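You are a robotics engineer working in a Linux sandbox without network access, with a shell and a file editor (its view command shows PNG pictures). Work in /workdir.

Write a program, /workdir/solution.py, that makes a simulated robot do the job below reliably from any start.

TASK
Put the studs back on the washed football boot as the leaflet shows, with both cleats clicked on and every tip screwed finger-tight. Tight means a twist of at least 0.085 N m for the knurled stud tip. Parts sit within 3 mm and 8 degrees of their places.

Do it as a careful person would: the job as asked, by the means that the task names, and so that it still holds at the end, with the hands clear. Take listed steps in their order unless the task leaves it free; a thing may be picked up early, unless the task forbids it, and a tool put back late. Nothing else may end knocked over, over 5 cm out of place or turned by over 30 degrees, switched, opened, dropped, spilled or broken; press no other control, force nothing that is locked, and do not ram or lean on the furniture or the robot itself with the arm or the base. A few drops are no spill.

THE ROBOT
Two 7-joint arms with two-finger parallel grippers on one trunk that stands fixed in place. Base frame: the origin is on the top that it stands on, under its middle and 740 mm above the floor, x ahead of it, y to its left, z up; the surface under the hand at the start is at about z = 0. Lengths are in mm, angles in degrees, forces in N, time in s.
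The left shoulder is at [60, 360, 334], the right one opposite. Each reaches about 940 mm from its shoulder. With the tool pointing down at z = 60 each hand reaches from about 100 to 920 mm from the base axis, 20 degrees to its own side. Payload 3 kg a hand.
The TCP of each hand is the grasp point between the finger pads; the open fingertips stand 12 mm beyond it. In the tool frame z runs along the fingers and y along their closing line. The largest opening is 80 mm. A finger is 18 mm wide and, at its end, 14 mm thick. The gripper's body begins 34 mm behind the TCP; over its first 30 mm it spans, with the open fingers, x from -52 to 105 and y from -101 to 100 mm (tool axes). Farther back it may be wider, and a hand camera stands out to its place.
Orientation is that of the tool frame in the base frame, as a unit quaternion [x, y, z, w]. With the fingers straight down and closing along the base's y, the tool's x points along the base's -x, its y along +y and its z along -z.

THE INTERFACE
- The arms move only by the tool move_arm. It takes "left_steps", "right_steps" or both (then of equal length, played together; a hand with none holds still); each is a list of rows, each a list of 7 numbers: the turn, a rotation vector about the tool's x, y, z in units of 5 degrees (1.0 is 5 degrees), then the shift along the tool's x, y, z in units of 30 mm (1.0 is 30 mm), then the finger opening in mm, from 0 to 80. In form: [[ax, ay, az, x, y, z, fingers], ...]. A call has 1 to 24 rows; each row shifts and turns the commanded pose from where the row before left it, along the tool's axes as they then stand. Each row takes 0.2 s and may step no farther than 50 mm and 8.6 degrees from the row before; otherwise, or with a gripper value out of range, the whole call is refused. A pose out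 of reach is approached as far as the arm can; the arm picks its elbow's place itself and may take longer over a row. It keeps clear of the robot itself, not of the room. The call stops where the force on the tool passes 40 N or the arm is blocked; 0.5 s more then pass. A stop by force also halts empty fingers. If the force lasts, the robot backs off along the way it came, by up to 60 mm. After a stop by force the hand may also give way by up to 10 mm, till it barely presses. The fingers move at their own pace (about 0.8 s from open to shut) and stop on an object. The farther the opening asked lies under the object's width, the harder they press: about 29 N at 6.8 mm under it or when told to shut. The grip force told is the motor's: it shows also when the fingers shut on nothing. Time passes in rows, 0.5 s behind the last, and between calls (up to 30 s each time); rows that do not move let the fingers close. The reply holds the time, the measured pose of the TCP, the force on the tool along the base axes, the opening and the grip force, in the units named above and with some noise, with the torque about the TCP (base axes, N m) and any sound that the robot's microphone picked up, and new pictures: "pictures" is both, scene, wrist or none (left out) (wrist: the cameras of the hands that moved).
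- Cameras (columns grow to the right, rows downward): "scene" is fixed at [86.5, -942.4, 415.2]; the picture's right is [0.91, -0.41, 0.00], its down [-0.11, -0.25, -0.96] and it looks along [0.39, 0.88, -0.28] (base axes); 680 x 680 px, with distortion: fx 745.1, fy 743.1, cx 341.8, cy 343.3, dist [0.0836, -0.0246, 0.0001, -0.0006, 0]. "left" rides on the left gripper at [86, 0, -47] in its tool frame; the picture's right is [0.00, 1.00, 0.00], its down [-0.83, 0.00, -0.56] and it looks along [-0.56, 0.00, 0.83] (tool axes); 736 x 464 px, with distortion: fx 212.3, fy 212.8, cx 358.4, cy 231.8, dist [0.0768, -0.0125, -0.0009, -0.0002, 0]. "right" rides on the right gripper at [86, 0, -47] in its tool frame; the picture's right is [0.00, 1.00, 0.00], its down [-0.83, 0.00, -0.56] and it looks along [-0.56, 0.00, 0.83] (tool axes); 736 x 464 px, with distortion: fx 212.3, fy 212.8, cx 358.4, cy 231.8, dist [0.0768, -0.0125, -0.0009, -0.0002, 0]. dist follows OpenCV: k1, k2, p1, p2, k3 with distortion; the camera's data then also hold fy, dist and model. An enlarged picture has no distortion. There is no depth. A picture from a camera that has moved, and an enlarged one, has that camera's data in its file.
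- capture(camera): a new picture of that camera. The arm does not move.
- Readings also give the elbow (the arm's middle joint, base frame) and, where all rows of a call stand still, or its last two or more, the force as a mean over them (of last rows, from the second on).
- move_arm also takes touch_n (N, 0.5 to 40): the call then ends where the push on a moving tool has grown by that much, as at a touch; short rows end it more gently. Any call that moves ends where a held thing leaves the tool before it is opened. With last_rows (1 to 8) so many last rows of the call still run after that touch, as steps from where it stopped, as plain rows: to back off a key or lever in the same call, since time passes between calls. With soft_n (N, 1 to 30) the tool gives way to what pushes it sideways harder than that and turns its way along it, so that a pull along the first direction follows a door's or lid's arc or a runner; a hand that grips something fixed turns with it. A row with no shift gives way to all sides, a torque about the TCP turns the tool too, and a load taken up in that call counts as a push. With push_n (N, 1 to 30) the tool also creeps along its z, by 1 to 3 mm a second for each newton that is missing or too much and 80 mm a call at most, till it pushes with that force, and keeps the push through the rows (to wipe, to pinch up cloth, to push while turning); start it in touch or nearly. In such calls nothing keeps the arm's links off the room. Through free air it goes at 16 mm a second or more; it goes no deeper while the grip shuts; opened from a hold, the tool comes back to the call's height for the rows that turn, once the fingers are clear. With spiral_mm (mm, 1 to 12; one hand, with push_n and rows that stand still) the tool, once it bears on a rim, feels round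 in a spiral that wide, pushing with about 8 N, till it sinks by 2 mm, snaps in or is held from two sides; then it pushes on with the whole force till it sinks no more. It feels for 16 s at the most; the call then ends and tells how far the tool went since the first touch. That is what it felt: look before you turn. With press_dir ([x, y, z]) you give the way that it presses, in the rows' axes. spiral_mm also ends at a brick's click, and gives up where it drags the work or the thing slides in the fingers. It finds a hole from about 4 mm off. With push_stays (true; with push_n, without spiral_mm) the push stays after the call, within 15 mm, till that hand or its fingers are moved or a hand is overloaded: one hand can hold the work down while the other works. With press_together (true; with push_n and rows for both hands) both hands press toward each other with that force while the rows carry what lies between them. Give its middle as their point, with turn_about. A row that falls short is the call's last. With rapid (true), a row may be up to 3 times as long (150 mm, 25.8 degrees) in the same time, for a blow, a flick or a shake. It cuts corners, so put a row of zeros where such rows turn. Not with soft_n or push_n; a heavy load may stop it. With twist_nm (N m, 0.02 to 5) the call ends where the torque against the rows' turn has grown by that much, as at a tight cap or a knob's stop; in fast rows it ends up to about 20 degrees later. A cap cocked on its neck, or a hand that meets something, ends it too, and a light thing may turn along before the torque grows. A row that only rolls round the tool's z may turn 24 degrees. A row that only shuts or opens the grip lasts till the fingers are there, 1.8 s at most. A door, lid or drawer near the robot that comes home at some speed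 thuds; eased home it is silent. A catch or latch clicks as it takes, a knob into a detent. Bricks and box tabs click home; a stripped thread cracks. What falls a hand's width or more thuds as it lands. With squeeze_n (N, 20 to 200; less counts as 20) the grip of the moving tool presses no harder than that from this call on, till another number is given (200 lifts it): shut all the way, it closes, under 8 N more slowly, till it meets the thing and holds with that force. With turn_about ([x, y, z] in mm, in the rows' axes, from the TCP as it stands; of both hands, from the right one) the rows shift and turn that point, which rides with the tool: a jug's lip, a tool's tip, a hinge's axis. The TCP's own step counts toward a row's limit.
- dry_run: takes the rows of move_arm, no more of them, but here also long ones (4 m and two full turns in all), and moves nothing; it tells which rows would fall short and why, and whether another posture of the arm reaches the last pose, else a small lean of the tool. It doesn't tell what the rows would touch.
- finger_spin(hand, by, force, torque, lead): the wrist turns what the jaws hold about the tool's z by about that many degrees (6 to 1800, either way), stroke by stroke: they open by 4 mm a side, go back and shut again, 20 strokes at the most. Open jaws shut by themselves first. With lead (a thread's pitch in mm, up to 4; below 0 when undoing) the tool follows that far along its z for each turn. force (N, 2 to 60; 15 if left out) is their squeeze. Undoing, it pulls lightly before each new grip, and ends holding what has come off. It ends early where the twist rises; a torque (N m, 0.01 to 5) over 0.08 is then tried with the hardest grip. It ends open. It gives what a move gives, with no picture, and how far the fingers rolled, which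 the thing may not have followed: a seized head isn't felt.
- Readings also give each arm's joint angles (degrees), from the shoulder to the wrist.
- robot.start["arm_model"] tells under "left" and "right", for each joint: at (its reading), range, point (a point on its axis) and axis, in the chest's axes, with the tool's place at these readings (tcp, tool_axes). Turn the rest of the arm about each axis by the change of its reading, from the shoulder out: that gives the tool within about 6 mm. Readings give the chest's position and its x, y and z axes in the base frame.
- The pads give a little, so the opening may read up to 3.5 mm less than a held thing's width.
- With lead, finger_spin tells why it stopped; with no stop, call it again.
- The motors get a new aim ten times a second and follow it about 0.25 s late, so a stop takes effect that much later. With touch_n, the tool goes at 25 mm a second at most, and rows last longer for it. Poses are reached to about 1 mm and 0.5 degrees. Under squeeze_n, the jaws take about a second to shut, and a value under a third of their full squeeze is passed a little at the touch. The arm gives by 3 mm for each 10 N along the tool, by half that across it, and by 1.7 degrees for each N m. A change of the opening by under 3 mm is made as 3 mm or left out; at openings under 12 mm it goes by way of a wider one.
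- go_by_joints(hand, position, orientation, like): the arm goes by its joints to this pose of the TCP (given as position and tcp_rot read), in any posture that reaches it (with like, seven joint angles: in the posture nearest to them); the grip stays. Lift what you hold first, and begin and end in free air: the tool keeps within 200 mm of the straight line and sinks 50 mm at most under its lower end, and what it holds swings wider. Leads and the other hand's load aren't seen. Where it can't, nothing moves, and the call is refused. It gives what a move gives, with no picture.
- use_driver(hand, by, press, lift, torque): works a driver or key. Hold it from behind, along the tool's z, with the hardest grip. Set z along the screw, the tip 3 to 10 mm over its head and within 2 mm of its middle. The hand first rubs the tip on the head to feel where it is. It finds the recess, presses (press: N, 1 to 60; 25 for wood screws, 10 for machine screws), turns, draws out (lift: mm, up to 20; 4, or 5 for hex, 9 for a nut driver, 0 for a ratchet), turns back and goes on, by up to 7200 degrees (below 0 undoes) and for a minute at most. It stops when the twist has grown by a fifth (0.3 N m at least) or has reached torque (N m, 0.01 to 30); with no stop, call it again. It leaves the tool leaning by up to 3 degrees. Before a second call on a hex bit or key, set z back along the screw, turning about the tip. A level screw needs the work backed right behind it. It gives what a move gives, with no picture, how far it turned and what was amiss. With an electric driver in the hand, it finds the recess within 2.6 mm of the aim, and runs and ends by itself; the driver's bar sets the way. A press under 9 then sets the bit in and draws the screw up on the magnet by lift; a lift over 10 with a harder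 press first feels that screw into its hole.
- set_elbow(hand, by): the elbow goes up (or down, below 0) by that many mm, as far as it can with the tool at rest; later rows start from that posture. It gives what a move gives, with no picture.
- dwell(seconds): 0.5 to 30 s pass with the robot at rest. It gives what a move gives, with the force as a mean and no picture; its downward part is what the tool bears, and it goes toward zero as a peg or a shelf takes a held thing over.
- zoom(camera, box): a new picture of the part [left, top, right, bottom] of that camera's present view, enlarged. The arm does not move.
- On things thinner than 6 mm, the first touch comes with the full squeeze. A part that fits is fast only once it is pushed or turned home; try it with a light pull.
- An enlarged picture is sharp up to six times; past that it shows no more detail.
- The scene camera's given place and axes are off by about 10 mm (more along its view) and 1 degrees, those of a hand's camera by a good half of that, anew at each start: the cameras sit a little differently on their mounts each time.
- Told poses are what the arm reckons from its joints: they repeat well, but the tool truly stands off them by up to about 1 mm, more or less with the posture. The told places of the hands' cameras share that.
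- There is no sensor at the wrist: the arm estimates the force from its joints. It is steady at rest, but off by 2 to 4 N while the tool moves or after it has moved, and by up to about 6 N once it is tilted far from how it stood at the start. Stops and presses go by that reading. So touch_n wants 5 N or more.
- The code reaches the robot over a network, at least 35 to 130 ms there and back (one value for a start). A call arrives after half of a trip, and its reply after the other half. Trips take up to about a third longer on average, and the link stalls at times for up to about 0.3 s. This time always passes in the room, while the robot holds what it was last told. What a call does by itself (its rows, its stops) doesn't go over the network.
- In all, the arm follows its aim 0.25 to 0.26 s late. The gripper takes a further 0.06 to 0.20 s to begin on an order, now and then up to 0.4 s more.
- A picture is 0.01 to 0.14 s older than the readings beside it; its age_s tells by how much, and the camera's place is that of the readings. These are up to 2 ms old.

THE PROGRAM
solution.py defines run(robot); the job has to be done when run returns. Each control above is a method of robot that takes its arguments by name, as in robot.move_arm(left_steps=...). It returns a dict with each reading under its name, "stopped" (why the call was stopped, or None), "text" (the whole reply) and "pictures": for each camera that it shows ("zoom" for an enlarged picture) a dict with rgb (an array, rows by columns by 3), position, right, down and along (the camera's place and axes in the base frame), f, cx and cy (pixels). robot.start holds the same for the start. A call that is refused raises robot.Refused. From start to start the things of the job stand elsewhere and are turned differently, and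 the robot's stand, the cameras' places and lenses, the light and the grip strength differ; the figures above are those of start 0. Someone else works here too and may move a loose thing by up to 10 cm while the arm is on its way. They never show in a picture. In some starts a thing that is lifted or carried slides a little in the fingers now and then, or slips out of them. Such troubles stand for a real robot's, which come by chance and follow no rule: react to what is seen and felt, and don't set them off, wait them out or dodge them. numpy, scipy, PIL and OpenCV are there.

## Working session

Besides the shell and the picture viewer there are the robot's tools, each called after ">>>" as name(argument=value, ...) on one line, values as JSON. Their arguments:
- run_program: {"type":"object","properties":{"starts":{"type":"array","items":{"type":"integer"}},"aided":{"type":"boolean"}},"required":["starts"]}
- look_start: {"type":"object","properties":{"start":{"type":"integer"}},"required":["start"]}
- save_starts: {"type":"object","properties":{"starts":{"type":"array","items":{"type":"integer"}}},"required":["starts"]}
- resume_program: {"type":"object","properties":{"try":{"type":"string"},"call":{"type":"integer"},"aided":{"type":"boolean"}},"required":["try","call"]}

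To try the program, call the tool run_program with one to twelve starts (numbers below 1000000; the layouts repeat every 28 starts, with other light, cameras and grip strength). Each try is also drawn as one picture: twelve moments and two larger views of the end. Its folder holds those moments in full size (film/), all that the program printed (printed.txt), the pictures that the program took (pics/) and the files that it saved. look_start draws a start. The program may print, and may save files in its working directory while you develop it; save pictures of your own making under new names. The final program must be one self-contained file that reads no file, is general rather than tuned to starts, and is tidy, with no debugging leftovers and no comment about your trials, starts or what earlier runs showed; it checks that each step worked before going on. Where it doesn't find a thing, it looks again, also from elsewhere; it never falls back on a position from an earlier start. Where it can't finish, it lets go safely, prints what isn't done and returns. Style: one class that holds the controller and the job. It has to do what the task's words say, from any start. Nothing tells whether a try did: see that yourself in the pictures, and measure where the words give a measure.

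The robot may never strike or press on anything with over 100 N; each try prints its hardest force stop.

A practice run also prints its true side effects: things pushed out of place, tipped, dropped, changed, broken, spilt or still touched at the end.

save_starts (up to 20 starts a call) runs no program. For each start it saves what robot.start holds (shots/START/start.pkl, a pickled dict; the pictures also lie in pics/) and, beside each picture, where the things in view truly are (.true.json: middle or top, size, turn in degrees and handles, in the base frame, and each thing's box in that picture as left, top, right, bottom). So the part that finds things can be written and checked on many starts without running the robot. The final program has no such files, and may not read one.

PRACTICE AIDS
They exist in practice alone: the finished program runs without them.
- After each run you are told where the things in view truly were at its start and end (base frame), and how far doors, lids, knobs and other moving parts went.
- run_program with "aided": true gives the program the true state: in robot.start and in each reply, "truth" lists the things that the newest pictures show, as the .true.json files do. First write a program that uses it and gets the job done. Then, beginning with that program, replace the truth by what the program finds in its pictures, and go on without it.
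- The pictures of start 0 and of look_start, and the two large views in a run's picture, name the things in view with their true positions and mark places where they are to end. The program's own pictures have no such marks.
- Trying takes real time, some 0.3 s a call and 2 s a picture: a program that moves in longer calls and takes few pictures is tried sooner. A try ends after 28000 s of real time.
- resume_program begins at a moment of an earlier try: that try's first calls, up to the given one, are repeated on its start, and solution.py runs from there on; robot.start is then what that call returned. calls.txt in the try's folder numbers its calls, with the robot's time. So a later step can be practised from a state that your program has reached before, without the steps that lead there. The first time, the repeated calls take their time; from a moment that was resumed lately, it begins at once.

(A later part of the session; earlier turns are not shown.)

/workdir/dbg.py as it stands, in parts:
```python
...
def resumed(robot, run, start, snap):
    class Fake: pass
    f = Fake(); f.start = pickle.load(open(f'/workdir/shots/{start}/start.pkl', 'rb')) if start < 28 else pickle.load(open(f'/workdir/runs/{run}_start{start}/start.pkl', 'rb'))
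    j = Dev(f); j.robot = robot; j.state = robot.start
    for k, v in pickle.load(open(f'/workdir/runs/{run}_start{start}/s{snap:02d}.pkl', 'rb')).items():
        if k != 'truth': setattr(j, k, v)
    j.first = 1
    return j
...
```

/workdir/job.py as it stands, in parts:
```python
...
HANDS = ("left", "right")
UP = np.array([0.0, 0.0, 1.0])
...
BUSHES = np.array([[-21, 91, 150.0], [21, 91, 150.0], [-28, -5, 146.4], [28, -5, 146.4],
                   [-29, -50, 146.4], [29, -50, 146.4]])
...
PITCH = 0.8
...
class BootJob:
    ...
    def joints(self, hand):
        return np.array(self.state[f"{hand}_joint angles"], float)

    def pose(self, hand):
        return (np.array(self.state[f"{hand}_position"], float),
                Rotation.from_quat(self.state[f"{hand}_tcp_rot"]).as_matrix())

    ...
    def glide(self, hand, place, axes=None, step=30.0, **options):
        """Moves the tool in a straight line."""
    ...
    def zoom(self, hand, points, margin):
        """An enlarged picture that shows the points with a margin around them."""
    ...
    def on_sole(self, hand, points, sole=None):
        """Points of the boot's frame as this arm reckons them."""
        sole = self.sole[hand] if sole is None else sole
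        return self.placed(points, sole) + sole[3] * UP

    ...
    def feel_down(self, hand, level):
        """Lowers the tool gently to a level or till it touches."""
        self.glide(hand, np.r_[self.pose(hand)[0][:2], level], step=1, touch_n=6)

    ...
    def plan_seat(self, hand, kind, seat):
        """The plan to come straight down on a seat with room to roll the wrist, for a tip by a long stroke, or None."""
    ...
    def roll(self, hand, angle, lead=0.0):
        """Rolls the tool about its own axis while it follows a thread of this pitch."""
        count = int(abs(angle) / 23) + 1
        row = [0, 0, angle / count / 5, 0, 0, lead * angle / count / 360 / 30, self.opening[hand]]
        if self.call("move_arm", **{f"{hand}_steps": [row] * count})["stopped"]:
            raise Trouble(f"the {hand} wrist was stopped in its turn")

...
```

```bash
cd /workdir; sed -n 436,602p job.py; sed -n 1281,1356p job.py
```

```text
    def other(hand):
        return HANDS[hand == "left"]

    def joints(self, hand):
        return np.array(self.state[f"{hand}_joint angles"], float)

    def pose(self, hand):
        return (np.array(self.state[f"{hand}_position"], float),
                Rotation.from_quat(self.state[f"{hand}_tcp_rot"]).as_matrix())

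    def call(self, control, **arguments):
        """Runs a control that moves the robot, keeps its readings, and notices a snap or a part that slips out."""
        self.state = getattr(self.robot, control)(**arguments)
        self.snapped |= any(line.startswith("heard") and ("snap" in line or "click" in line)
                            for line in self.state["text"].splitlines())
        for hand, held in self.held.items():
            if held and self.state[f"{hand}_width"] < EMPTY:
                self.held[hand] = None
                self.lost.append(self.pose(hand)[0])
                raise Trouble(f"the {NAMES[held['kind']]} slipped out of the fingers")
        return self.state

    def route(self, hand, goal):
        """Postures that lead to the goal through free air: two trees grow toward each other from the journey's ends.

        Near an end, a clearance may be about as small as it is there. A part is carried low, since it may slip out.
        """
        ends = np.array([self.joints(hand), goal])
        end_gaps = self.free_air(hand, ends)

        def farthest(first, second):
            path = np.linspace(first, second, int(abs(second - first).max() / 2.5) + 2)
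            away = np.maximum(abs(path[:, None] - ends).max(2, keepdims=True) - 5, 0)
            needed = np.minimum((end_gaps - 1.5 + margin / 50 * away).min(1), margin)
            lofty = self.links(hand, path)[2][:, 2] > (ceiling if self.held[hand] else np.inf)
            for start in range(0, len(path), 8):
                span = slice(start, start + 8)
                tight = lofty[span] | (self.free_air(hand, path[span]) < needed[span]).any(1)
                if tight.any():
                    return path[max(start + tight.argmax() - 2, 0)]
            return second

        def grown(tree, aim):
            branch = min(tree, key=lambda branch: np.linalg.norm((branch[-1] - aim) * [1, 1, 1, 1, 1, 1, 0.3]))
            tree.append(branch + [farthest(branch[-1], aim)])
            return tree[-1]

        dice, bounds = self.dice, self.limits[hand] + [10, -10]
        bounds[5, 0] = min(WRIST_BEND, *ends[:, 5])
        for margin, rounds, ceiling in ROUTINGS:
            trees = [[ends[0]]], [[ends[1]]]
            for step in range(rounds):
                side = step % 2
                joints = trees[side][max(dice.integers(len(trees[side]), size=2))][-1]
                if step < 5:
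                    lift = [0, 80, 80, 200, 200][step] * UP
                    aim = self.shifted(hand, ends[side], lift, np.eye(3)) if step else ends[0]
                elif dice.uniform() < 0.6:
                    spin = Rotation.from_rotvec(dice.normal(0, 8, 3), degrees=True).as_matrix()
                    aim = self.shifted(hand, joints, dice.normal([10, 0, 50], 30), spin)
                else:
                    aim = joints + dice.normal(0, dice.choice([6, 15, 30]), 7)
                    aim += dice.uniform(0, 0.6) * (PARKED - joints)
                here = grown(trees[side], np.clip(aim, *bounds.T))
                there = grown(trees[1 - side], here[-1])
                if (here[-1] == there[-1]).all():
                    nodes = (here[:-1] + there[::-1])[::1 - 2 * side]
                    chain = [0]
                    while chain[-1] < len(nodes) - 1:
                        chain.append(next((far for far in range(len(nodes) - 1, chain[-1] + 1, -1)
                                           if farthest(nodes[chain[-1]], nodes[far]) is nodes[far]), chain[-1] + 1))
                    return [nodes[k] for k in chain[1:]]
        raise Trouble(f"there is no free way for the {hand} arm")

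    def shifted(self, hand, joints, shift, spin):
        """The nearest posture in which the tool is shifted and turned so, or else the same posture."""
        _, _, tcp, axes = self.links(hand, joints)
        options = self.postures(hand, tcp[0] + shift, spin @ axes[6][0], margin=8)
        return options[np.linalg.norm(options - joints, axis=1).argmin()] if len(options) else joints

    def legs(self, hand, goal):
        """The postures along a route, near enough to each other for the arm to keep to it."""
        nodes = [self.joints(hand), *self.route(hand, goal)]
        counts = np.ceil((abs(np.diff(nodes, axis=0)) / [50, 50, 50, 50, 70, 70, 110]).max(1) + 1e-6).astype(int)
        return [joints for start, end, count in zip(nodes, nodes[1:], counts)
                for joints in np.linspace(start, end, count + 1)[1:]]

    def travel(self, hand, goal):
        """Takes the arm to a posture, and plans anew if it strays from its route."""
        legs = self.legs(hand, goal)
        for _ in range(40):
            joints = legs.pop(0)
            _, _, tcp, axes = self.links(hand, np.linspace(self.joints(hand), joints, 25)[1:])
            try:
                self.call("go_by_joints", hand=hand, position=tcp[-1].tolist(), like=joints.tolist(),
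                          orientation=Rotation.from_matrix(axes[6][-1]).as_quat().tolist())
            except self.robot.Refused:
                self.sweep(hand, zip(tcp, axes[6]))
            if self.state["stopped"] or np.linalg.norm(self.pose(hand)[0] - tcp[-1]) > 10:
                break
            if not legs:
                return
            if abs(self.joints(hand) - joints).max() > 8:
                legs = self.legs(hand, goal)
        raise Trouble(f"the {hand} arm was held up on its way")

    def sweep(self, hand, poses, **options):
        """Moves the tool through the poses, from where it is measured to be."""
        here, now = self.pose(hand)
        rows = []
        for place, axes in poses:
            spin = Rotation.from_matrix(now.T @ axes).as_rotvec(degrees=True)
            rows.append([*spin / 5, *now.T @ (place - here) / 30, self.opening[hand]])
            here, now = place, axes
        if self.call("move_arm", **{f"{hand}_steps": np.array(rows).tolist()}, **options)["stopped"] and not options:
            raise Trouble(f"the {hand} hand met something")

    def glide(self, hand, place, axes=None, step=30.0, **options):
        """Moves the tool in a straight line."""
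        here, now = self.pose(hand)
        spin = Rotation.from_matrix(now.T @ (now if axes is None else axes)).as_rotvec(degrees=True)
        count = int(np.clip(np.ceil(max(np.linalg.norm(place - here) / step, np.linalg.norm(spin) / 6)), 1, 24))
        self.sweep(hand, [(here + share * (place - here),
                           now @ Rotation.from_rotvec(share * spin, degrees=True).as_matrix())
                          for share in np.arange(1, count + 1) / count], **options)

    def fingers(self, hand, opening, **options):
        """Opens or shuts the fingers and tells the opening that they reach."""
        self.opening[hand] = float(opening)
        self.call("move_arm", **{f"{hand}_steps": [[0.0] * 6 + [float(opening)]] * 2}, **options)
        return self.state[f"{hand}_width"]

    def best_posture(self, hand, place, axes, clearance=15.0):
        """The easiest posture for a pose that keeps its distance, with its strain, or None."""
        options = self.postures(hand, place, axes)
        if len(options):
            options = options[np.argsort(self.strain(hand, options))][::max(1, len(options) // 40)]
            gaps = self.arm_clearance(hand, options, self.parked(self.other(hand), place))
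            costs = np.where(gaps > clearance, self.strain(hand, options) + np.clip(1 - gaps / 50, 0, 1), np.inf)
            if np.isfinite(costs.min()):
                return options[costs.argmin()], costs.min()
        return None

    def parked(self, hand, work):
        """The posture of an idle arm: it leans back, and turns its narrow side to work that is near its base."""
        x, y = (work - self.shoulder[hand])[:2]
        heading = np.clip(MIRROR[hand][0] * np.degrees(np.arctan2(y, x)), -35, 90) if np.hypot(x, y) < 330 else 0
        return np.r_[heading, PARKED[1:6], np.clip(self.joints(hand)[6], -120, 60)]

    def park(self, hand, work):
        """Takes an arm out of the way of the other arm's work at a place; the other makes room first if need be."""
        goal = self.parked(hand, work)
        if abs(self.joints(hand) - goal)[:6].max() > 6:
            if self.free_air(hand, goal)[0, -1] < 12:
                self.make_room(self.other(hand))
            self.travel(hand, goal)

    def make_room(self, hand):
        """Takes an arm away from the other one: up if its hand is empty, else low over its own side of the table."""
        goal = self.parked(hand, AFAR)
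        if self.held[hand]:
            options = np.vstack([self.postures(hand, REFUGES[hand], self.attitude(yaw)) for yaw in range(0, 360, 30)])
            costs = self.strain(hand, options) + np.linalg.norm(options - self.joints(hand), axis=1) / 100
            goal = options[costs.argmin()]
        self.travel(hand, goal)

    # ------------------------------------------------------------------ cameras
    def enter(self, plan):
        """Brings the tool in along a plan, till it is a short way from the end."""
        hand, self.underway = plan["hand"], plan
        self.park(self.other(hand), plan["places"][0])
        self.travel(hand, plan["door"])
        self.advance(plan, 4)

    def advance(self, plan, index):
        """Feels its way in to one of a plan's places, the more slowly the tighter the way is."""
        hand = plan["hand"]
        self.inside[hand] = plan
        self.glide(hand, plan["places"][index], plan["axes"], step=min(plan["step"], 5), touch_n=10)
        if self.state["stopped"]:
            raise Trouble(f"the {hand} hand met something")

    def leave(self, hand):
        """Takes the tool back out into free air."""
        plan = self.inside[hand]
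        if plan:
            self.ease(hand)
            place = self.pose(hand)[0]
            if place[2] < plan["places"][1][2]:
                self.glide(hand, place + 9 * UP, step=plan["step"])
            self.inside[hand] = None
            self.glide(hand, plan["places"][-1], step=plan["step"])

    def ease(self, hand):
        """Backs off upward till the tool no longer presses."""
        for _ in range(3):
            push = self.state[f"{hand}_ft_force"][2]
            if push > 5:
                self.glide(hand, self.pose(hand)[0] + 0.33 * push * UP)

    def settle(self, hand, place, axes=None):
        """Moves the tool to a pose in free air, and trims what the joints' friction leaves."""
        for _ in range(4):
            self.glide(hand, place, axes)
            if np.linalg.norm((self.pose(hand)[0] - place)[:2]) < 0.35:
                break

    def descend(self, hand, place, heights):
        """Lowers the tool toward a place till it touches, in steps that each trim what the joints' friction left."""
        for height in heights:
            self.glide(hand, place + height * UP, step=2, touch_n=9)
            if self.state["stopped"]:
                break

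    def feel_down(self, hand, level):
        """Lowers the tool gently to a level or till it touches."""
        self.glide(hand, np.r_[self.pose(hand)[0][:2], level], step=1, touch_n=6)

    # ------------------------------------------------------------------ gripping and regripping

    def in_tool(self, part, place, axes):
        return {**part, "at": (part["at"] - place) @ axes, "axis": part["axis"] @ axes}

    def between_pads(self, part, place, axes):
        """A part in the tool frame, once the pads have centred it and turned it square."""
        held = self.in_tool(part, place, axes)
        square = [1, 0, 1] if abs(held["axis"][1]) < 0.75 else [0, 1, 0]
        return {**held, "at": held["at"] * [1, 0, 1], "axis": self.unit(held["axis"] * square)}

    def in_room(self, held, place, axes):
        return {**held, "at": place + axes @ held["at"], "axis": axes @ held["axis"]}

    @staticmethod
    def lean_of(held):
        """The tilt of the tool at which a held part stands upright."""
        return np.degrees(np.arctan2(held["axis"][0], -held["axis"][2]))

    @staticmethod
    def pad_depth(axes, opening):
        """How far the open fingers' lowest corner lies under the TCP."""
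        corners = np.array([[-9, 0, 10], [-7, 0, FINGERTIP], [7, 0, FINGERTIP], [9, 0, 10]])
        return -(corners @ axes[2]).min() + abs(axes[2, 1]) * (opening / 2 + 14)
```

```bash
cd /workdir; cat dbg.py; grep -n "Trying again\|Trouble" runs/047_start165/log.txt | head -20
```

```text
# ---- development only ----
import pickle, time, traceback, functools
np.set_printoptions(suppress=True, precision=1, linewidth=200)
def short(v):
        if 'door' in v: return f"<{v['hand'][0]} {np.round(v.get('grip', [])).astype(int)} c{v['cost']:.1f} {short(v['part']) if 'part' in v else ''}>"
        if 'kind' in v: return f"({v['kind']} {v['at']} {np.round(v['axis'], 2).tolist() if abs(v['axis'][2]) < .9995 else ''} {v.get('fit', v.get('merit', 0)):.2f})"
        if 'clock' in v: return str(v['stopped'])
        return str({k: short(x) for k, x in v.items()})
    if isinstance(v, (float, np.floating)): return f'{v:.1f}'
    if isinstance(v, (list, tuple)): return ' '.join(map(short, v))
    return str(v)
LOG = open('log.txt', 'w', buffering=1)
class Dev(BootJob):
    depth = 0
    def log(self, *a): print(f"{self.state['clock']:.0f}", ' ' * self.depth, *a, file=LOG)
    def call(self, control, **kw):
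        j7 = self.joints(kw['hand'])[6] if 'hand' in kw else 0
        r = super().call(control, **kw); self.ncall = getattr(self, 'ncall', 0) + 1
        heard = [l for l in r['text'].split('\n') if l.startswith('heard')]
        if heard or r['stopped'] and 'as much as was asked' not in r['stopped'] or control == 'finger_spin' or 'spiral_mm' in kw:
            self.log('!', control, heard, str(r['stopped'])[:110], *([r.get('fingers rolled'), r.get('strokes'), j7, r[kw['hand'] + '_joint angles'][6]] if control == 'finger_spin' else []))
        return r
    def photograph(self, hand, box=None):
        p = super().photograph(hand, box); self.last = p; return p
    def true_near(self, hand, at):
        if 'truth' not in self.robot.start: return ''
        T = [t for t in self.robot.capture(camera=hand)['truth'] if t['size'][0] < 30]
        if not T: return 'T none'
        t = min(T, key=lambda t: np.linalg.norm(np.array(t['centre']) - at))
        return f"T {t['name'][:5]}{np.array(t['centre']) - at}/{t['tilt']}"
    def tiles(self, spot):
        r = super().tiles(spot)
        if r and 'truth' in self.robot.start:
            self.T = getattr(self, 'T', {})
            for t in self.robot.start['truth'] + self.robot.capture(camera=r[0]['hand'])['truth']: self.T[t['name'], tuple(t['centre'])] = t
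        return r
    def choose(self, kind, hands):
        if not self.done and not hasattr(self, 'first'):
            self.first = 1; pickle.dump({**self.snapshot(), 'truth': list(getattr(self, 'T', {}).values())}, open('s00.pkl', 'wb'))
        return super().choose(kind, hands)
    def keep(self, name, **kw):
        self.nkeep = getattr(self, 'nkeep', 0) + 1
        pickle.dump({**self.last, 'rgb': self.last['rgb'].astype('f2'), **kw}, open(f'k{self.nkeep:03d}_{name}.pkl', 'wb'))
    def snapshot(self):
        return {k: getattr(self, k) for k in ('opening', 'mount', 'lens', 'tint', 'sole', 'boot', 'leaflet', 'boards', 'loose', 'done', 'held', 'inside', 'blanks', 'lost', 'failed', 'begun', 'doubted')}
def traced(name, extra=None):
    def method(self, *a, **kw):
        self.depth += 1; t0 = time.process_time()
        try: r = getattr(BootJob, name)(self, *a, **kw)
        except Exception as e:
            self.depth -= 1; self.log(name, 'RAISED', repr(e)[:150], hs(self, a, 0) if a and isinstance(a[0], str) and a[0] in HANDS else ''); raise
        self.depth -= 1; dt = time.process_time() - t0
        self.log(name, short([x for x in a if not isinstance(x, dict)])[:60].replace('\n', ''), '->', short(r), extra(self, a, r) if extra else '', f'cpu{dt:.0f}' if dt > 5 else '')
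        return r
    setattr(Dev, name, method)
def hs(j, a, r):
    h = a[0]; return f"p{np.array(j.state[h + '_position'])} F{np.array(j.state[h + '_ft_force'])} w{j.state[h + '_width']} g{j.state[h + '_grasp_force']}"
def kept(name):
    def f(j, a, r):
        j.keep(name, result=r, args=a, mount=j.mount, pose=j.pose(a[0]), width=j.state[a[0] + '_width'], boards=j.boards, sole=j.sole); return f"k{j.nkeep} w{j.state[a[0] + '_width']} " + (
            j.true_near(a[0], (r or a[1])['at']) if name == 'examine' else j.true_near(a[0], j.in_room(r, *j.pose(a[0]))['at']) if name == 'check_grip' else '')
    return f
traced('get_bearings', lambda j, a, r: f"mount{np.round(j.mount[a[0]], 2).tolist()} sole{j.sole[a[0]]} leaf{j.leaflet}")
traced('survey', lambda j, a, r: f"{short(j.boards)} " + ' '.join(f"{p['kind'][0]}{p['at'][:2].round().astype(int)}{p['merit']:.1f}" for p in j.loose))
for n in ('excess', 'make_good', 'find_boot_again', 'bare'): traced(n)
def plan_fetch(self, parts, hands):
    t0 = time.process_time(); r = BootJob.plan_fetch(self, parts, hands); dt = time.process_time() - t0
    if parts: self.log('plan_fetch', len(parts), short(r), f'cpu{dt:.0f}' if dt > 5 else '')
    return r
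Dev.plan_fetch = plan_fetch
def descend(self, hand, place, heights):
    BootJob.descend(self, hand, place, heights); self.log('  descend', (self.pose(hand)[0] - place) @ self.pose(hand)[1], 'STOP' if self.state['stopped'] else '')
Dev.descend = descend
traced('put_aside', lambda j, a, r: short(j.underway) + j.true_near(a[0], j.underway['part']['at']))
for n in ('examine', 'check_grip', 'sight_seat'): traced(n, kept(n))
for n in ('offer', 'wriggle', 'click_on', 'screw_in'): traced(n, lambda j, a, r: hs(j, a, r) + (f' sunk{j.sunk(*a[:2]):.1f} held{j.held[a[0]]["at"]}' if j.held[a[0]] else ''))
def quiet(name):
    def method(self, *a, **kw):
        try: return getattr(BootJob, name)(self, *a, **kw)
        except Exception as e:
            h = a[0]['hand'] if isinstance(a[0], dict) else a[0]
            self.log(name, 'RAISED', repr(e)[:150], hs(self, [h], 0), self.joints(h)); raise
    setattr(Dev, name, method)
for n in ('pick', 'travel', 'leave'): quiet(n)
def snap(j, a, r):
    pickle.dump(j.snapshot(), open(f"s{sum(1 + (k == 'tip') for k in j.done.values()):02d}.pkl", 'wb')); return f"DONE boot{j.boot}"
traced('next_step', snap)
def resumed(robot, run, start, snap):
    class Fake: pass
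    f = Fake(); f.start = pickle.load(open(f'/workdir/shots/{start}/start.pkl', 'rb')) if start < 28 else pickle.load(open(f'/workdir/runs/{run}_start{start}/start.pkl', 'rb'))
    j = Dev(f); j.robot = robot; j.state = robot.start
    for k, v in pickle.load(open(f'/workdir/runs/{run}_start{start}/s{snap:02d}.pkl', 'rb')).items():
        if k != 'truth': setattr(j, k, v)
    j.first = 1
    return j
def run(robot):
    pickle.dump(robot.start, open('start.pkl', 'wb'))
    j = Dev(robot)
    try: j.run()
    except Exception: traceback.print_exc(limit=-3)
    print('clock', j.state['clock'], 'done', sum(1 + (k == 'tip') for k in j.done.values()))
95:832   screw_in RAISED Trouble('the tip does not stand in its bush') p[211.3 -62.  168.7] F[-0.7  1.1 -1.3] w0.0 g22.0
96:832  next_step RAISED Trouble('the tip does not stand in its bush') 
247:2249  next_step RAISED Trouble('no tip is to be found within reach') 
270:2509  next_step RAISED Trouble('no tip is to be found within reach') 
293:2778  next_step RAISED Trouble('no tip is to be found within reach') 
315:3028  next_step RAISED Trouble('no tip is to be found within reach') 
337:3286  next_step RAISED Trouble('no tip is to be found within reach') 
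361:3542  next_step RAISED Trouble('no tip is to be found within reach') 
387:3882  next_step RAISED Trouble('no tip is to be found within reach') 
410:4146  next_step RAISED Trouble('no tip is to be found within reach') 
```

```bash
cd /workdir; sed -n 80,104p runs/047_start165/log.txt | cut -c1-260; echo; for f in runs/04[2367]_start*/log.txt; do grep -h -B0 "offer" $f | grep -i "w12\.[4-9]" | head -0; done; grep -h "offer" runs/047_start165/log.txt | cut -c1-200
```

```text
673       descend [-0.2 -0.4 -3.4] 
675    offer left [-21.  91. 150.] -> None p[168.7 -60.7 169.5] F[1.1 0.6 0.5] w12.7 g31.8 sunk-0.2 held[-0.9  0.3 10.4] 
735    ! finger_spin [] None 400.0 3 73.3 -146.3
759    ! finger_spin [] the twist at the wrist rose to the torque asked for 121.0 3 -146.3 -45.3
759   screw_in left [-21.  91. 150.] -> None p[167.5 -60.8 166.8] F[ 1.7  0.7 -0.7] w21.9 g0.1 
764   excess left tip [-21.  91. 150.] -> 0.6  
765  next_step  -> None DONE boot[ 190.2 -150.6   -0.2] cpu11
765   plan_fetch 5 <l [180   0   0   0   0] c1.8 (tip [ 321.1 -187.6    8. ]  2.00)> 
784   examine left -> (tip [ 321.2 -187.5    8. ]  2.00) k31 w21.1  
791     descend [-0.8 -0.1 -0.2] 
803     check_grip left -> (tip [ 0.3  0.4 11.1]  0.67) k32 w12.4  
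803      bare [210.3 -59.8 149.8] -> False  
803     sight_seat left [ 21.  91. 150.] -> [210.3 -59.8 149.8] k33 w12.4  
809       descend [ 0.3 -0.3 -3.3] 
811    offer left [ 21.  91. 150.] -> None p[210.6 -60.3 170.5] F[ 0.3  0.5 -0.9] w12.7 g31.7 sunk-0.5 held[ 0.7  0.4 11. ] 
832   screw_in RAISED Trouble('the tip does not stand in its bush') p[211.3 -62.  168.7] F[-0.7  1.1 -1.3] w0.0 g22.0
832  next_step RAISED Trouble('the tip does not stand in its bush') 
852    excess right tip [ 21.  91. 150.] -> -4.0  
864    survey [214.1 -60.4 150. ] -> None {'peg board': '[189.4 168.5 107. ]', 'block': '[ 220.4 -399.7   90. ]'} t[ 299 -533]2.0 t[ 157 -492]2.0 t[ 277 -276]2.0 t[344 -93]2.0 w[186  92]1.7 w[172 140]1.7 w[206 201]1.7 w[192 249]1.7 
864   make_good right tip [ 21.  91. 150.] -> False  
864   plan_fetch 4 <l [144   0   0   0   0] c1.1 (tip [344.2 -93.1   8. ]  2.00)> 
884   examine left -> (tip [344.  -92.8   8. ]  2.00) k34 w21.1  
891     descend [ 0.4 -0.4 -0.2] 
903     check_grip left -> (tip [-0.3  0.6 11. ]  0.66) k35 w12.4  
903      bare [215.5 -60.6 149.8] -> False  

349    offer left [  0.  -27.  147.3] -> None p[ 190.  -176.7  161.4] F[ 0.2  1.1 -0.2] w12.4 g32.1 sunk-0.8 held[0.1 0.1 6.4] 
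453    offer left [ -3.  -90.  147.3] -> None p[ 187.6 -240.7  158. ] F[-0.3  1.2  0.6] w12.7 g31.9 sunk3.1 held[ 0.7 -0.1  6.9] 
515   offer right [-21.  91. 150.] -> None p[169.4 -59.1 157.7] F[0.2 0.7 0.6] w17.0 g32.0 sunk7.1 held[0.2 0.8 8.6] 
622   offer left [ 21.  91. 150.] -> None p[210.9 -59.6 158. ] F[1.  0.3 0.6] w17.0 g32.3 sunk7.1 held[ 0.4 -0.6  9.1] 
675    offer left [-21.  91. 150.] -> None p[168.7 -60.7 169.5] F[1.1 0.6 0.5] w12.7 g31.8 sunk-0.2 held[-0.9  0.3 10.4] 
811    offer left [ 21.  91. 150.] -> None p[210.6 -60.3 170.5] F[ 0.3  0.5 -0.9] w12.7 g31.7 sunk-0.5 held[ 0.7  0.4 11. ] 
910    offer left [ 21.  91. 150.] -> None p[215.2 -60.4 170. ] F[-0.2  1.  -0.6] w12.4 g32.4 sunk0.0 held[-0.3  0.6 11.1] 
1103   offer left [-28.   -5.  146.4] -> None p[ 161.9 -157.8  160.4] F[ 3.   0.1 -0.4] w16.2 g32.4 sunk0.2 held[-0.2 -0.6  9.7] 
1210   offer left [ 28.   -5.  146.4] -> None p[ 217.9 -158.4  157.1] F[-1.3  0.6  0. ] w16.2 g31.3 sunk4.1 held[-0.5  0.4 10.3] 
1312   offer left [-29.  -50.  146.4] -> None p[ 160.3 -202.5  156.8] F[1.1 1.3 1. ] w16.7 g31.9 sunk4.2 held[ 0.3 -0.1 10.2] 
1412   offer left [ 29.  -50.  146.4] -> None p[ 218.9 -203.4  156.4] F[ 0.5  0.1 -0.2] w16.7 g32.1 sunk4.6 held[-0.1  0.1 10.1] 
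1521    offer left [-28.   -5.  146.4] -> None p[ 162.5 -158.2  166.6] F[ 1.8 -1.  -0.3] w12.7 g32.0 sunk0.1 held[-0.7  0.3 11.4] 
1702    offer left [ 28.   -5.  146.4] -> None p[ 220.  -157.3  165.3] F[2.4 0.  0.6] w12.7 g31.9 sunk0.6 held[ 0.2  0.4 10.6] 
1861    offer left [-29.  -50.  146.4] -> None p[ 159.2 -201.2  165.8] F[0.5 0.7 0.1] w12.7 g31.9 sunk0.3 held[ 0.3  0.2 10.8] 
```

```bash
cd /workdir; ls runs/047_start165 | head -60; grep -n "" runs/047_start165/calls.txt | awk -F: '{print}' | sed -n '1,3p'; awk '$0 ~ /(80[5-9]|8[12][0-9]|83[0-3])\.[0-9]/' runs/047_start165/calls.txt | cut -c1-220 | head -60
```

```text
calls.txt
film
film.png
k001_examine.pkl
k002_examine.pkl
k003_examine.pkl
k004_examine.pkl
k005_examine.pkl
k006_examine.pkl
k007_examine.pkl
k008_examine.pkl
k009_examine.pkl
k010_examine.pkl
k011_check_grip.pkl
k012_examine.pkl
k013_check_grip.pkl
k014_sight_seat.pkl
k015_examine.pkl
k016_check_grip.pkl
k017_examine.pkl
k018_check_grip.pkl
k019_sight_seat.pkl
k020_examine.pkl
k021_check_grip.pkl
k022_sight_seat.pkl
k023_examine.pkl
k024_check_grip.pkl
k025_examine.pkl
k026_check_grip.pkl
k027_sight_seat.pkl
k028_examine.pkl
k029_check_grip.pkl
k030_sight_seat.pkl
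k031_examine.pkl
k032_check_grip.pkl
k033_sight_seat.pkl
k034_examine.pkl
k035_check_grip.pkl
k036_sight_seat.pkl
k037_examine.pkl
k038_check_grip.pkl
k039_examine.pkl
k040_check_grip.pkl
k041_sight_seat.pkl
k042_examine.pkl
k043_check_grip.pkl
k044_examine.pkl
k045_check_grip.pkl
k046_sight_seat.pkl
k047_examine.pkl
k048_check_grip.pkl
k049_examine.pkl
k050_check_grip.pkl
k051_sight_seat.pkl
k052_examine.pkl
k053_check_grip.pkl
k054_examine.pkl
k055_check_grip.pkl
k056_sight_seat.pkl
k057_examine.pkl
1:1 2.7 s go_by_joints
2:2 5.0 s go_by_joints
3:3 7.9 s go_by_joints
460 805.5 s move_arm
461 806.5 s move_arm
462 807.6 s move_arm
463 808.6 s move_arm
464 810.1 s move_arm
465 811.4 s move_arm
466 812.2 s move_arm
467 814.9 s move_arm
468 816.4 s move_arm
469 819.0 s move_arm
470 819.9 s move_arm
471 820.6 s move_arm
472 821.4 s move_arm
473 822.2 s move_arm
474 823.4 s move_arm
475 826.0 s move_arm
476 827.2 s move_arm
477 829.8 s move_arm
478 830.6 s move_arm
479 831.9 s move_arm
480 832.7 s move_arm
481 833.6 s move_arm
1013 1805.2 s move_arm
1014 1805.9 s move_arm
1015 1806.9 s move_arm
1016 1807.7 s move_arm
1017 1808.4 s move_arm
1018 1809.2 s move_arm
1019 1810.7 s move_arm
1020 1811.5 s move_arm
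1021 1812.7 s move_arm
1022 1812.7 s zoom
1023 1814.5 s go_by_joints
1024 1816.8 s go_by_joints
1025 1818.3 s go_by_joints
1026 1820.1 s go_by_joints
1027 1821.0 s move_arm
1028 1823.3 s move_arm
1029 1826.1 s move_arm
1030 1827.3 s move_arm
1031 1828.2 s move_arm
1032 1829.2 s move_arm
1033 1830.7 s move_arm
1034 1831.9 s go_by_joints
1035 1832.6 s move_arm
1036 1832.7 s zoom
1725 2805.9 s go_by_joints
1726 2807.0 s dwell
1727 2807.1 s zoom
1728 2807.1 s zoom
1729 2807.2 s zoom
1730 2807.3 s zoom
1731 2808.9 s go_by_joints
1732 2811.2 s go_by_joints
1733 2814.2 s go_by_joints
1734 2816.3 s go_by_joints
1735 2817.3 s dwell
1736 2817.4 s zoom
1737 2817.5 s zoom
1738 2817.6 s zoom
```

```bash
cd /workdir; cat exp45.py; cat mk.sh; ls runs/047_start165/s*.pkl; sed -n 445,482p runs/047_start165/calls.txt | tr '\n' ';'; echo; grep -n -B4 -A6 "does not stand" runs/042_start63/log.txt runs/043_start102/log.txt | cut -c1-230
```

```text
def run(robot):
    j = resumed(robot, '043', 102, 10); h = 'right'
    seat = BUSHES[2]
    j.loose = [p for p in j.loose if abs(p['at'][0] - 413.5) > 4 or abs(p['at'][1] + 302) > 4]
    j.failed = []
    j.begun.add(('tip', *seat)); j.opening[h] = 0.0
    j.inside[h] = j.plan_seat(h, 'tip', seat)
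    j.inside['left'] = None
    j.get_bearings = lambda hand: None; j.take_stock = lambda: None
    try: j.run()
    except Exception: traceback.print_exc(limit=-3)
#!/bin/bash
cat job.py dbg.py $1 > solution.py
runs/047_start165/s00.pkl
runs/047_start165/s01.pkl
runs/047_start165/s02.pkl
runs/047_start165/s03.pkl
runs/047_start165/s04.pkl
runs/047_start165/s05.pkl
runs/047_start165/s06.pkl
runs/047_start165/s07.pkl
runs/047_start165/s08.pkl
runs/047_start165/s09.pkl
runs/047_start165/s10.pkl
runs/047_start165/s11.pkl
runs/047_start165/s12.pkl
runs/047_start165/s13.pkl
runs/047_start165/start.pkl
445 788.4 s move_arm;446 789.4 s move_arm;447 790.2 s move_arm;448 790.9 s move_arm;449 792.1 s move_arm;450 792.9 s move_arm;451 793.8 s move_arm;452 796.1 s go_by_joints;453 797.2 s go_by_joints;454 799.7 s go_by_joints;455 802.1 s go_by_joints;456 803.3 s move_arm;457 803.4 s zoom;458 803.6 s zoom;459 804.4 s move_arm;460 805.5 s move_arm;461 806.5 s move_arm;462 807.6 s move_arm;463 808.6 s move_arm;464 810.1 s move_arm;465 811.4 s move_arm;466 812.2 s move_arm;467 814.9 s move_arm;468 816.4 s move_arm;469 819.0 s move_arm;470 819.9 s move_arm;471 820.6 s move_arm;472 821.4 s move_arm;473 822.2 s move_arm;474 823.4 s move_arm;475 826.0 s move_arm;476 827.2 s move_arm;477 829.8 s move_arm;478 830.6 s move_arm;479 831.9 s move_arm;480 832.7 s move_arm;481 833.6 s move_arm;482 836.0 s move_arm;
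runs/042_start63/log.txt-206-1911     sight_seat right [-28.   -5.  146.4] -> [262.9  46.5 146.4] k58 w12.7  
runs/042_start63/log.txt-207-1916       descend [-0.3 -0.1 -3.5] 
runs/042_start63/log.txt-208-1918    offer right [-28.   -5.  146.4] -> None p[263.7  46.2 167.4] F[-0.7  2.2  1. ] w12.7 g36.3 sunk-0.8 held[-0.2 -0.4 11.1] 
runs/042_start63/log.txt-209-1925    ! move_arm ['heard: thud'] None
runs/042_start63/log.txt:210:1929   screw_in RAISED Trouble('the tip does not stand in its bush') p[263.7  46.3 167. ] F[-1.3  1.1  0.2] w0.0 g27.6
runs/042_start63/log.txt:211:1929  next_step RAISED Trouble('the tip does not stand in its bush') 
runs/042_start63/log.txt-212-1948    excess left tip [-28.   -5.  146.4] -> -4.5  
runs/042_start63/log.txt-213-1961    survey [263.1  47.1 146.8] -> None {'peg board': '[396.2 301.9  97.4]', 'block': '[ 321.9 -199.4   90. ]'} t[383 -47]1.6 t[323 -78]1.3 t[ 49 278]1.3 t[210 -64]1.2 t[  44 -286]1.2 t[335 -22]1.1 
runs/042_start63/log.txt-214-1961   make_good left tip [-28.   -5.  146.4] -> False  
runs/042_start63/log.txt-215-1961   plan_fetch 1 None cpu18
runs/042_start63/log.txt-216-1961   plan_fetch 6 <r [120   0   0   0   0] c1.0 (tip [335.4 -22.3 151.5]  1.10)> 
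runs/042_start63/log.txt-217-1992   examine right -> (white [342.  -11.9 152.4] [-1.0, -0.09, 0.0] 2.00) k59 w21.0  
--
runs/043_start102/log.txt-167-1473     sight_seat right [-28.   -5.  146.4] -> [261.5 -57.8 146.7] k52 w12.3  
runs/043_start102/log.txt-168-1478       descend [-0.1 -0.2 -2.8] 
runs/043_start102/log.txt-169-1480    offer right [-28.   -5.  146.4] -> None p[260.9 -57.1 167.5] F[ 0.3 -0.4 -2.1] w12.9 g38.2 sunk-0.9 held[ 0.   0.7 10.8] 
runs/043_start102/log.txt-170-1487    ! move_arm ['heard: thud'] None
runs/043_start102/log.txt:171:1489   screw_in RAISED Trouble('the tip does not stand in its bush') p[261.2 -57.2 166.9] F[ 1.6  2.  -2. ] w0.0 g29.8
runs/043_start102/log.txt:172:1489  next_step RAISED Trouble('the tip does not stand in its bush') 
runs/043_start102/log.txt-173-1506    excess left tip [-28.   -5.  146.4] -> -3.0  
runs/043_start102/log.txt-174-1520     examine left -> None k53 w0.0  
runs/043_start102/log.txt-175-1520    survey [261.6 -56.4 146.6] -> None {'peg board': '[197.4 197.1  59. ]', 'block': '[ 223.6 -248.1  112.4]'} t[ 352 -198]2.0 t[ 352 -109]2.0 t[402 -96]2.0 w[323 -82]2.0 
runs/043_start102/log.txt-176-1520   make_good left tip [-28.   -5.  146.4] -> False  
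runs/043_start102/log.txt-177-1520   plan_fetch 3 <r [156   0   0   0   0] c4.9 (tip [401.8 -96.2   8. ]  2.00)> 
runs/043_start102/log.txt-178-1537   examine right -> (tip [402.1 -96.2   8. ]  2.00) k54 w21.0  
```

```bash
cd /workdir; awk '$2>1905 && $2<1931' runs/042_start63/calls.txt | tr '\n' ';'; echo; awk '$2>1468 && $2<1491' runs/043_start102/calls.txt | tr '\n' ';'; echo; ls runs/042_start63/s*.pkl runs/043_start102/s*.pkl | tr '\n' ' '; sed -n 196,208p runs/042_start63/log.txt | cut -c1-200;  sed -n 158,169p runs/043_start102/log.txt | cut -c1-200; python3 -c "
import json,glob
f=sorted(glob.glob('shots/0/pics/*.true.json'))[0]
print(open(f).read()[:1200])"
```

```text
1060 1906.1 s go_by_joints;1061 1909.2 s go_by_joints;1062 1910.3 s go_by_joints;1063 1911.0 s move_arm;1064 1911.0 s zoom;1065 1911.2 s zoom;1066 1912.0 s move_arm;1067 1913.1 s move_arm;1068 1914.3 s move_arm;1069 1915.2 s move_arm;1070 1916.0 s move_arm;1071 1917.8 s move_arm;1072 1918.5 s move_arm;1073 1921.1 s move_arm;1074 1922.2 s move_arm;1075 1924.8 s move_arm;1076 1925.5 s move_arm;1077 1926.3 s move_arm;1078 1927.1 s move_arm;1079 1927.8 s move_arm;1080 1929.0 s move_arm;1081 1929.9 s move_arm;
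663 1470.5 s go_by_joints;664 1472.1 s go_by_joints;665 1472.9 s move_arm;666 1472.9 s zoom;667 1473.1 s zoom;668 1473.9 s move_arm;669 1475.3 s move_arm;670 1476.3 s move_arm;671 1477.3 s move_arm;672 1478.3 s move_arm;673 1479.6 s move_arm;674 1480.4 s move_arm;675 1483.0 s move_arm;676 1484.2 s move_arm;677 1486.7 s move_arm;678 1487.5 s move_arm;679 1488.9 s move_arm;680 1489.9 s move_arm;
runs/042_start63/s00.pkl runs/042_start63/s01.pkl runs/042_start63/s02.pkl runs/042_start63/s03.pkl runs/042_start63/s04.pkl runs/042_start63/s05.pkl runs/042_start63/s06.pkl runs/042_start63/s07.pkl runs/042_start63/s08.pkl runs/042_start63/s09.pkl runs/042_start63/s10.pkl runs/042_start63/s11.pkl runs/042_start63/s12.pkl runs/042_start63/s13.pkl runs/042_start63/s14.pkl runs/042_start63/start.pkl runs/043_start102/s00.pkl runs/043_start102/s01.pkl runs/043_start102/s02.pkl runs/043_start102/s03.pkl runs/043_start102/s04.pkl runs/043_start102/s05.pkl runs/043_start102/s06.pkl runs/043_start102/s07.pkl runs/043_start102/s08.pkl runs/043_start102/s09.pkl runs/043_start102/s10.pkl runs/043_start102/s11.pkl runs/043_start102/s12.pkl runs/043_start102/s13.pkl runs/043_start102/s14.pkl runs/043_start102/start.pkl 1856   offer right [ 29.  -50.  146.4] -> None p[319.2   0.6 157.1] F[-0.2  0.9 -0.2] w16.8 g35.6 sunk4.3 held[ 0.1 -0.1 10.3] 
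1856   wriggle right [ 29.  -50.  146.4] 2.8 -> None p[319.2   0.6 157.1] F[-0.2  0.9 -0.2] w16.8 g35.6 sunk4.3 held[ 0.1 -0.1 10.3] 
1862   excess right white [ 29.  -50.  146.4] -> -0.1  
1864  next_step  -> None DONE boot[290.3  50.5   0.2] cpu9
1864   plan_fetch 1 None cpu18
1864   plan_fetch 6 <r [348   0   0   0   0] c0.0 (tip [ 409.4 -172.5    8. ]  1.20)> 
1893   examine right -> (tip [ 407.2 -172.5    8. ]  2.00) k56 w21.0  
1898     descend [ 0.2  0.4 -0.3] 
1911     check_grip right -> (tip [-0.  -0.4 11.4]  0.60) k57 w12.7  
1911      bare [262.9  46.5 146.4] -> False  
1911     sight_seat right [-28.   -5.  146.4] -> [262.9  46.5 146.4] k58 w12.7  
1916       descend [-0.3 -0.1 -3.5] 
1918    offer right [-28.   -5.  146.4] -> None p[263.7  46.2 167.4] F[-0.7  2.2  1. ] w12.7 g36.3 sunk-0.8 held[-0.2 -0.4 11.1] 
1439   offer right [ 29.  -50.  146.4] -> None p[ 320.8 -101.6  155.8] F[ 0.1 -2.2  0.8] w16.8 g37.9 sunk4.7 held[ 1.  -0.6  9.2] 
1439   wriggle right [ 29.  -50.  146.4] 2.8 -> None p[ 320.8 -101.6  155.8] F[ 0.1 -2.2  0.8] w16.8 g37.9 sunk4.7 held[ 1.  -0.6  9.2] 
1446   excess right white [ 29.  -50.  146.4] -> -0.4  
1448  next_step  -> None DONE boot[288.9 -52.3   1.5] cpu33
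1448   plan_fetch 4 <r [0 0 0 0 0] c0.0 (tip [ 413.4 -302.     8. ]  2.00)> 
1456   examine right -> (tip [ 413.9 -301.8    8. ]  2.00) k50 w21.0  
1462     descend [-0.1 -0.7  0.1] 
1473     check_grip right -> (tip [-0.7  0.7 10.8]  0.66) k51 w12.3  
1473      bare [261.5 -57.8 146.7] -> False  
1473     sight_seat right [-28.   -5.  146.4] -> [261.5 -57.8 146.7] k52 w12.3  
1478       descend [-0.1 -0.2 -2.8] 
1480    offer right [-28.   -5.  146.4] -> None p[260.9 -57.1 167.5] F[ 0.3 -0.4 -2.1] w12.9 g38.2 sunk-0.9 held[ 0.   0.7 10.8] 
{"time_s": 0.0, "things": [{"name": "orange stud collar", "centre": [228.0, 296.0, 21.0], "size": [18.0, 17.0, 10.0], "yaw": -89.0, "tilt": 0, "foot_top_z": [16.0, 26.0]}, {"name": "orange stud collar", "centre": [229.0, 246.0, 21.0], "size": [18.0, 17.0, 10.0], "yaw": -89.0, "tilt": 0, "foot_top_z": [16.0, 26.0]}, {"name": "white stud collar", "centre": [230.0, 197.0, 20.0], "size": [18.0, 17.0, 7.0], "yaw": -89.0, "tilt": 0, "foot_top_z": [16.0, 23.0]}, {"name": "white stud collar", "centre": [231.0, 147.0, 20.0], "size": [18.0, 17.0, 7.0], "yaw": -89.0, "tilt": 0, "foot_top_z": [16.0, 23.0]}, {"name": "white stud collar", "centre": [278.0, 298.0, 20.0], "size": [18.0, 17.0, 7.0], "yaw": -89.0, "tilt": 0, "foot_top_z": [16.0, 23.0]}, {"name": "white stud collar", "centre": [279.0, 248.0, 20.0], "size": [18.0, 17.0, 7.0], "yaw": -89.0, "tilt": 0, "foot_top_z": [16.0, 23.0]}, {"name": "blue cleat", "centre": [423.0, 10.0, 7.0], "size": [14.0, 14.0, 14.0], "yaw": -38.0, "tilt": 0, "foot_top_z": [0.0, 14.0], "box": [97, 23, 117, 38]}, {"name": "blue cleat", "centre": [212.0, 94.0, 7.0], "size": [14.0, 14.0, 14.0], "yaw": 157.0, "tilt": 0, "foot_top_z": [0.0, 14.0]}, {"name": "knurled
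```

```bash
cd /workdir; cat > exp50.py <<'EOF'
CASES = {811: ('047', 165, 5, 'left', 1, [0.7, 0.4, 11.0]), 1479: ('043', 102, 10, 'right', 2, [0, 0.7, 10.8]),
         1917: ('042', 63, 10, 'right', 2, [-0.2, -0.4, 11.1])}
def setup(robot):
    key = min(CASES, key=lambda k: abs(k - robot.start['clock']))
    run_, start, snap, h, b, at = CASES[key]
    j = resumed(robot, run_, start, snap)
    seat = BUSHES[b]
    j.opening[h] = 0.0
    j.held[h] = {'kind': 'tip', 'at': np.array(at, float), 'axis': np.array([0, 0, -1.0])}
    j.inside = dict.fromkeys(HANDS)
    plan = j.plan_seat(h, 'tip', seat)
    plan['axes'] = j.pose(h)[1]
    j.inside[h] = plan
    return j, h, seat, plan
def show(j, h, seat, tag, pic=False):
    p, ax = j.pose(h)
    r = j.robot.capture(camera=h)
    T = r.get('truth', [])
    tip = min((t for t in T if 'tip' in t['name']), key=lambda t: np.linalg.norm(np.array(t['centre']) - p), default=None)
    boot = next((t for t in T if 'boot' in t['name']), None)
    print(tag, p, 'F', np.array(j.state[h + '_ft_force']), 'w', j.state[h + '_width'], 'j7', j.joints(h)[6],
          'tip', tip and (tip['centre'], tip['tilt'], tip['yaw']), 'boot', boot and (boot['centre'], boot['yaw']))
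    if pic: j.zoom(h, j.on_sole(h, seat) + 5 * UP, 16)
def run(robot):
    j, h, seat, plan = setup(robot)
    print('seat', j.on_sole(h, seat), 'stroke', plan['stroke'])
    show(j, h, seat, 'start', True)
    j.held[h] = None
    j.glide(h, j.pose(h)[0] - UP); show(j, h, seat, 'down1', True)
    for k in range(5):
        j.roll(h, 45, PITCH); show(j, h, seat, f'roll{k}', k % 2 == 0)
    j.feel_down(h, j.pose(h)[0][2] - 4); show(j, h, seat, 'feel', True)
    j.glide(h, j.pose(h)[0] + UP); show(j, h, seat, 'up1')
    j.glide(h, j.pose(h)[0] + UP); show(j, h, seat, 'up2', True)
EOF
./mk.sh exp50.py
```

```text
(no output)
```

>>> resume_program(try="047_start165", call=465, aided=true)

```text
start 165: the program ran to its end; ended at 787 s after 26 calls; force stops 0; side effects: boot tip4 is still touched; picture: runs/048_start165/film.png
truly, at the start (base frame, mm): orange stud collar middle [145.0, 237.0, 21.0], turned -74.0 degrees; orange stud collar middle [159.0, 188.0, 21.0], turned -74.0 degrees; white stud collar middle [172.0, 140.0, 20.0], turned -74.0 degrees; white stud collar middle [186.0, 92.0, 20.0], turned -74.0 degrees; white stud collar middle [193.0, 250.0, 20.0], turned -74.0 degrees; white stud collar middle [207.0, 202.0, 20.0], turned -74.0 degrees; boot leaflet middle [511.0, -423.0, 133.0], turned -92.0 degrees
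truly, at the end (base frame, mm): orange stud collar middle [214.0, -59.0, 149.0], turned -39.0 degrees; orange stud collar middle [173.0, -58.0, 149.0], turned -100.0 degrees; white stud collar middle [172.0, 140.0, 20.0], turned -74.0 degrees; white stud collar middle [186.0, 92.0, 20.0], turned -74.0 degrees; white stud collar middle [193.0, 250.0, 20.0], turned -74.0 degrees; white stud collar middle [207.0, 202.0, 20.0], turned -74.0 degrees; blue cleat middle [190.0, -177.0, 150.0], turned 63.0 degrees; blue cleat middle [184.0, -240.0, 150.0], turned 10.0 degrees; knurled stud tip middle [61.0, 121.0, 7.0], turned 24.0 degrees; knurled stud tip middle [277.0, -276.0, 8.0], turned 105.0 degrees; knurled stud tip middle [299.0, -533.0, 8.0], turned 123.0 degrees; knurled stud tip middle [344.0, -93.0, 8.0], turned -124.0 degrees; knurled stud tip middle [212.0, -60.0, 162.0], turned -77.0 degrees; knurled stud tip middle [157.0, -492.0, 8.0], turned 37.0 degrees; football boot middle [190.0, -150.0, 96.0], turned -92.0 degrees; peg board middle [189.0, 171.0, 10.0], turned -74.0 degrees
seat [211.8 -59.9 149.8] stroke 230
start [211.2 -60.7 170.7] F [ 0.6  1.1 -1.2] w 12.7 j7 66.9 tip ([211.0, -61.0, 160.0], 0, 148.0) boot ([190.0, -151.0, 96.0], -92.0)
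down1 [211.5 -61.  170.7] F [0.9 1.5 3.2] w 12.7 j7 67.1 tip ([211.0, -61.0, 160.0], 0, 148.0) boot ([190.0, -151.0, 96.0], -92.0)
roll0 [211.9 -60.7 170.6] F [ 0.2 -1.1  2.7] w 12.7 j7 22.1 tip ([212.0, -61.0, 160.0], 0, 103.0) boot ([190.0, -151.0, 97.0], -92.0)
roll1 [211.6 -60.6 170.6] F [1.4 0.5 1.9] w 12.7 j7 -22.6 tip ([211.0, -60.0, 160.0], 0, 58.0) boot ([190.0, -151.0, 96.0], -92.0)
roll2 [210.9 -60.8 170.3] F [ 0.8 -0.3  2.2] w 12.7 j7 -67.5 tip ([211.0, -61.0, 160.0], 0, 13.0) boot ([190.0, -151.0, 96.0], -92.0)
roll3 [211.1 -61.2 170.2] F [-0.9 -1.7  4.9] w 12.7 j7 -111.8 tip ([211.0, -61.0, 160.0], 1, -32.0) boot ([190.0, -151.0, 97.0], -92.0)
roll4 [210.7 -61.  170.2] F [-0.3 -0.9  3.2] w 12.7 j7 -156.4 tip ([211.0, -61.0, 160.0], 1, -77.0) boot ([190.0, -151.0, 97.0], -92.0)
feel [211.4 -60.8 170.2] F [ 0.7  0.6 -1.2] w 12.7 j7 -156.5 tip ([212.0, -61.0, 160.0], 0, -77.0) boot ([190.0, -150.0, 96.0], -92.0)
up1 [211.7 -59.9 171.4] F [ 0.7  0.1 -2.5] w 12.7 j7 -157.0 tip ([212.0, -60.0, 161.0], 0, -77.0) boot ([190.0, -150.0, 96.0], -92.0)
up2 [211.5 -59.9 172.4] F [ 0.4  0.3 -2.2] w 12.7 j7 -157.3 tip ([212.0, -60.0, 162.0], 0, -77.0) boot ([190.0, -150.0, 96.0], -92.0)
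```

```bash
cd /workdir; ls runs/048_start165/pics | head -40; cat mont.py; cat kv.py
```

```text
514_left.json
514_left.png
515_zoom.json
515_zoom.png
518_left.json
518_left.png
519_zoom.json
519_zoom.png
521_left.json
521_left.png
522_zoom.json
522_zoom.png
524_left.json
524_left.png
526_left.json
526_left.png
527_zoom.json
527_zoom.png
529_left.json
529_left.png
531_left.json
531_left.png
532_zoom.json
532_zoom.png
534_left.json
534_left.png
535_zoom.json
535_zoom.png
537_left.json
537_left.png
539_left.json
539_left.png
540_zoom.json
540_zoom.png
import sys, cv2, numpy as np
out, run = sys.argv[1:3]; ims=[]
for n in sys.argv[3:]:
    import glob
    f=glob.glob(f'runs/{run}/pics/{int(n):03d}_*.png')[0]
    im=cv2.resize(cv2.imread(f),(552,348),interpolation=cv2.INTER_AREA); cv2.putText(im,n,(5,18),0,0.6,(0,255,255),1); ims.append(im)
while len(ims)%2: ims.append(ims[0]*0)
cv2.imwrite(out,np.vstack([np.hstack(ims[i:i+2]) for i in range(0,len(ims),2)]))
import sys,glob,pickle,numpy as np,cv2
# kv.py out run_start k...   montage of kept pictures
ims=[]
for a in sys.argv[2:]:
    r,k=a.split(':'); f=glob.glob(f'runs/{r}/k{int(k):03d}_*.pkl')[0]; p=pickle.load(open(f,'rb'))
    im=np.clip(p['rgb'].astype('f4'),0,255).astype('u1')[...,::-1]; im=cv2.resize(im,(368,231)).copy()
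    cv2.putText(im,a[-8:],(4,14),0,0.5,(0,255,255),1); ims.append(im)
while len(ims)%4: ims.append(ims[0]*0)
cv2.imwrite(sys.argv[1],np.vstack([np.hstack(ims[i:i+4]) for i in range(0,len(ims),4)]))
```

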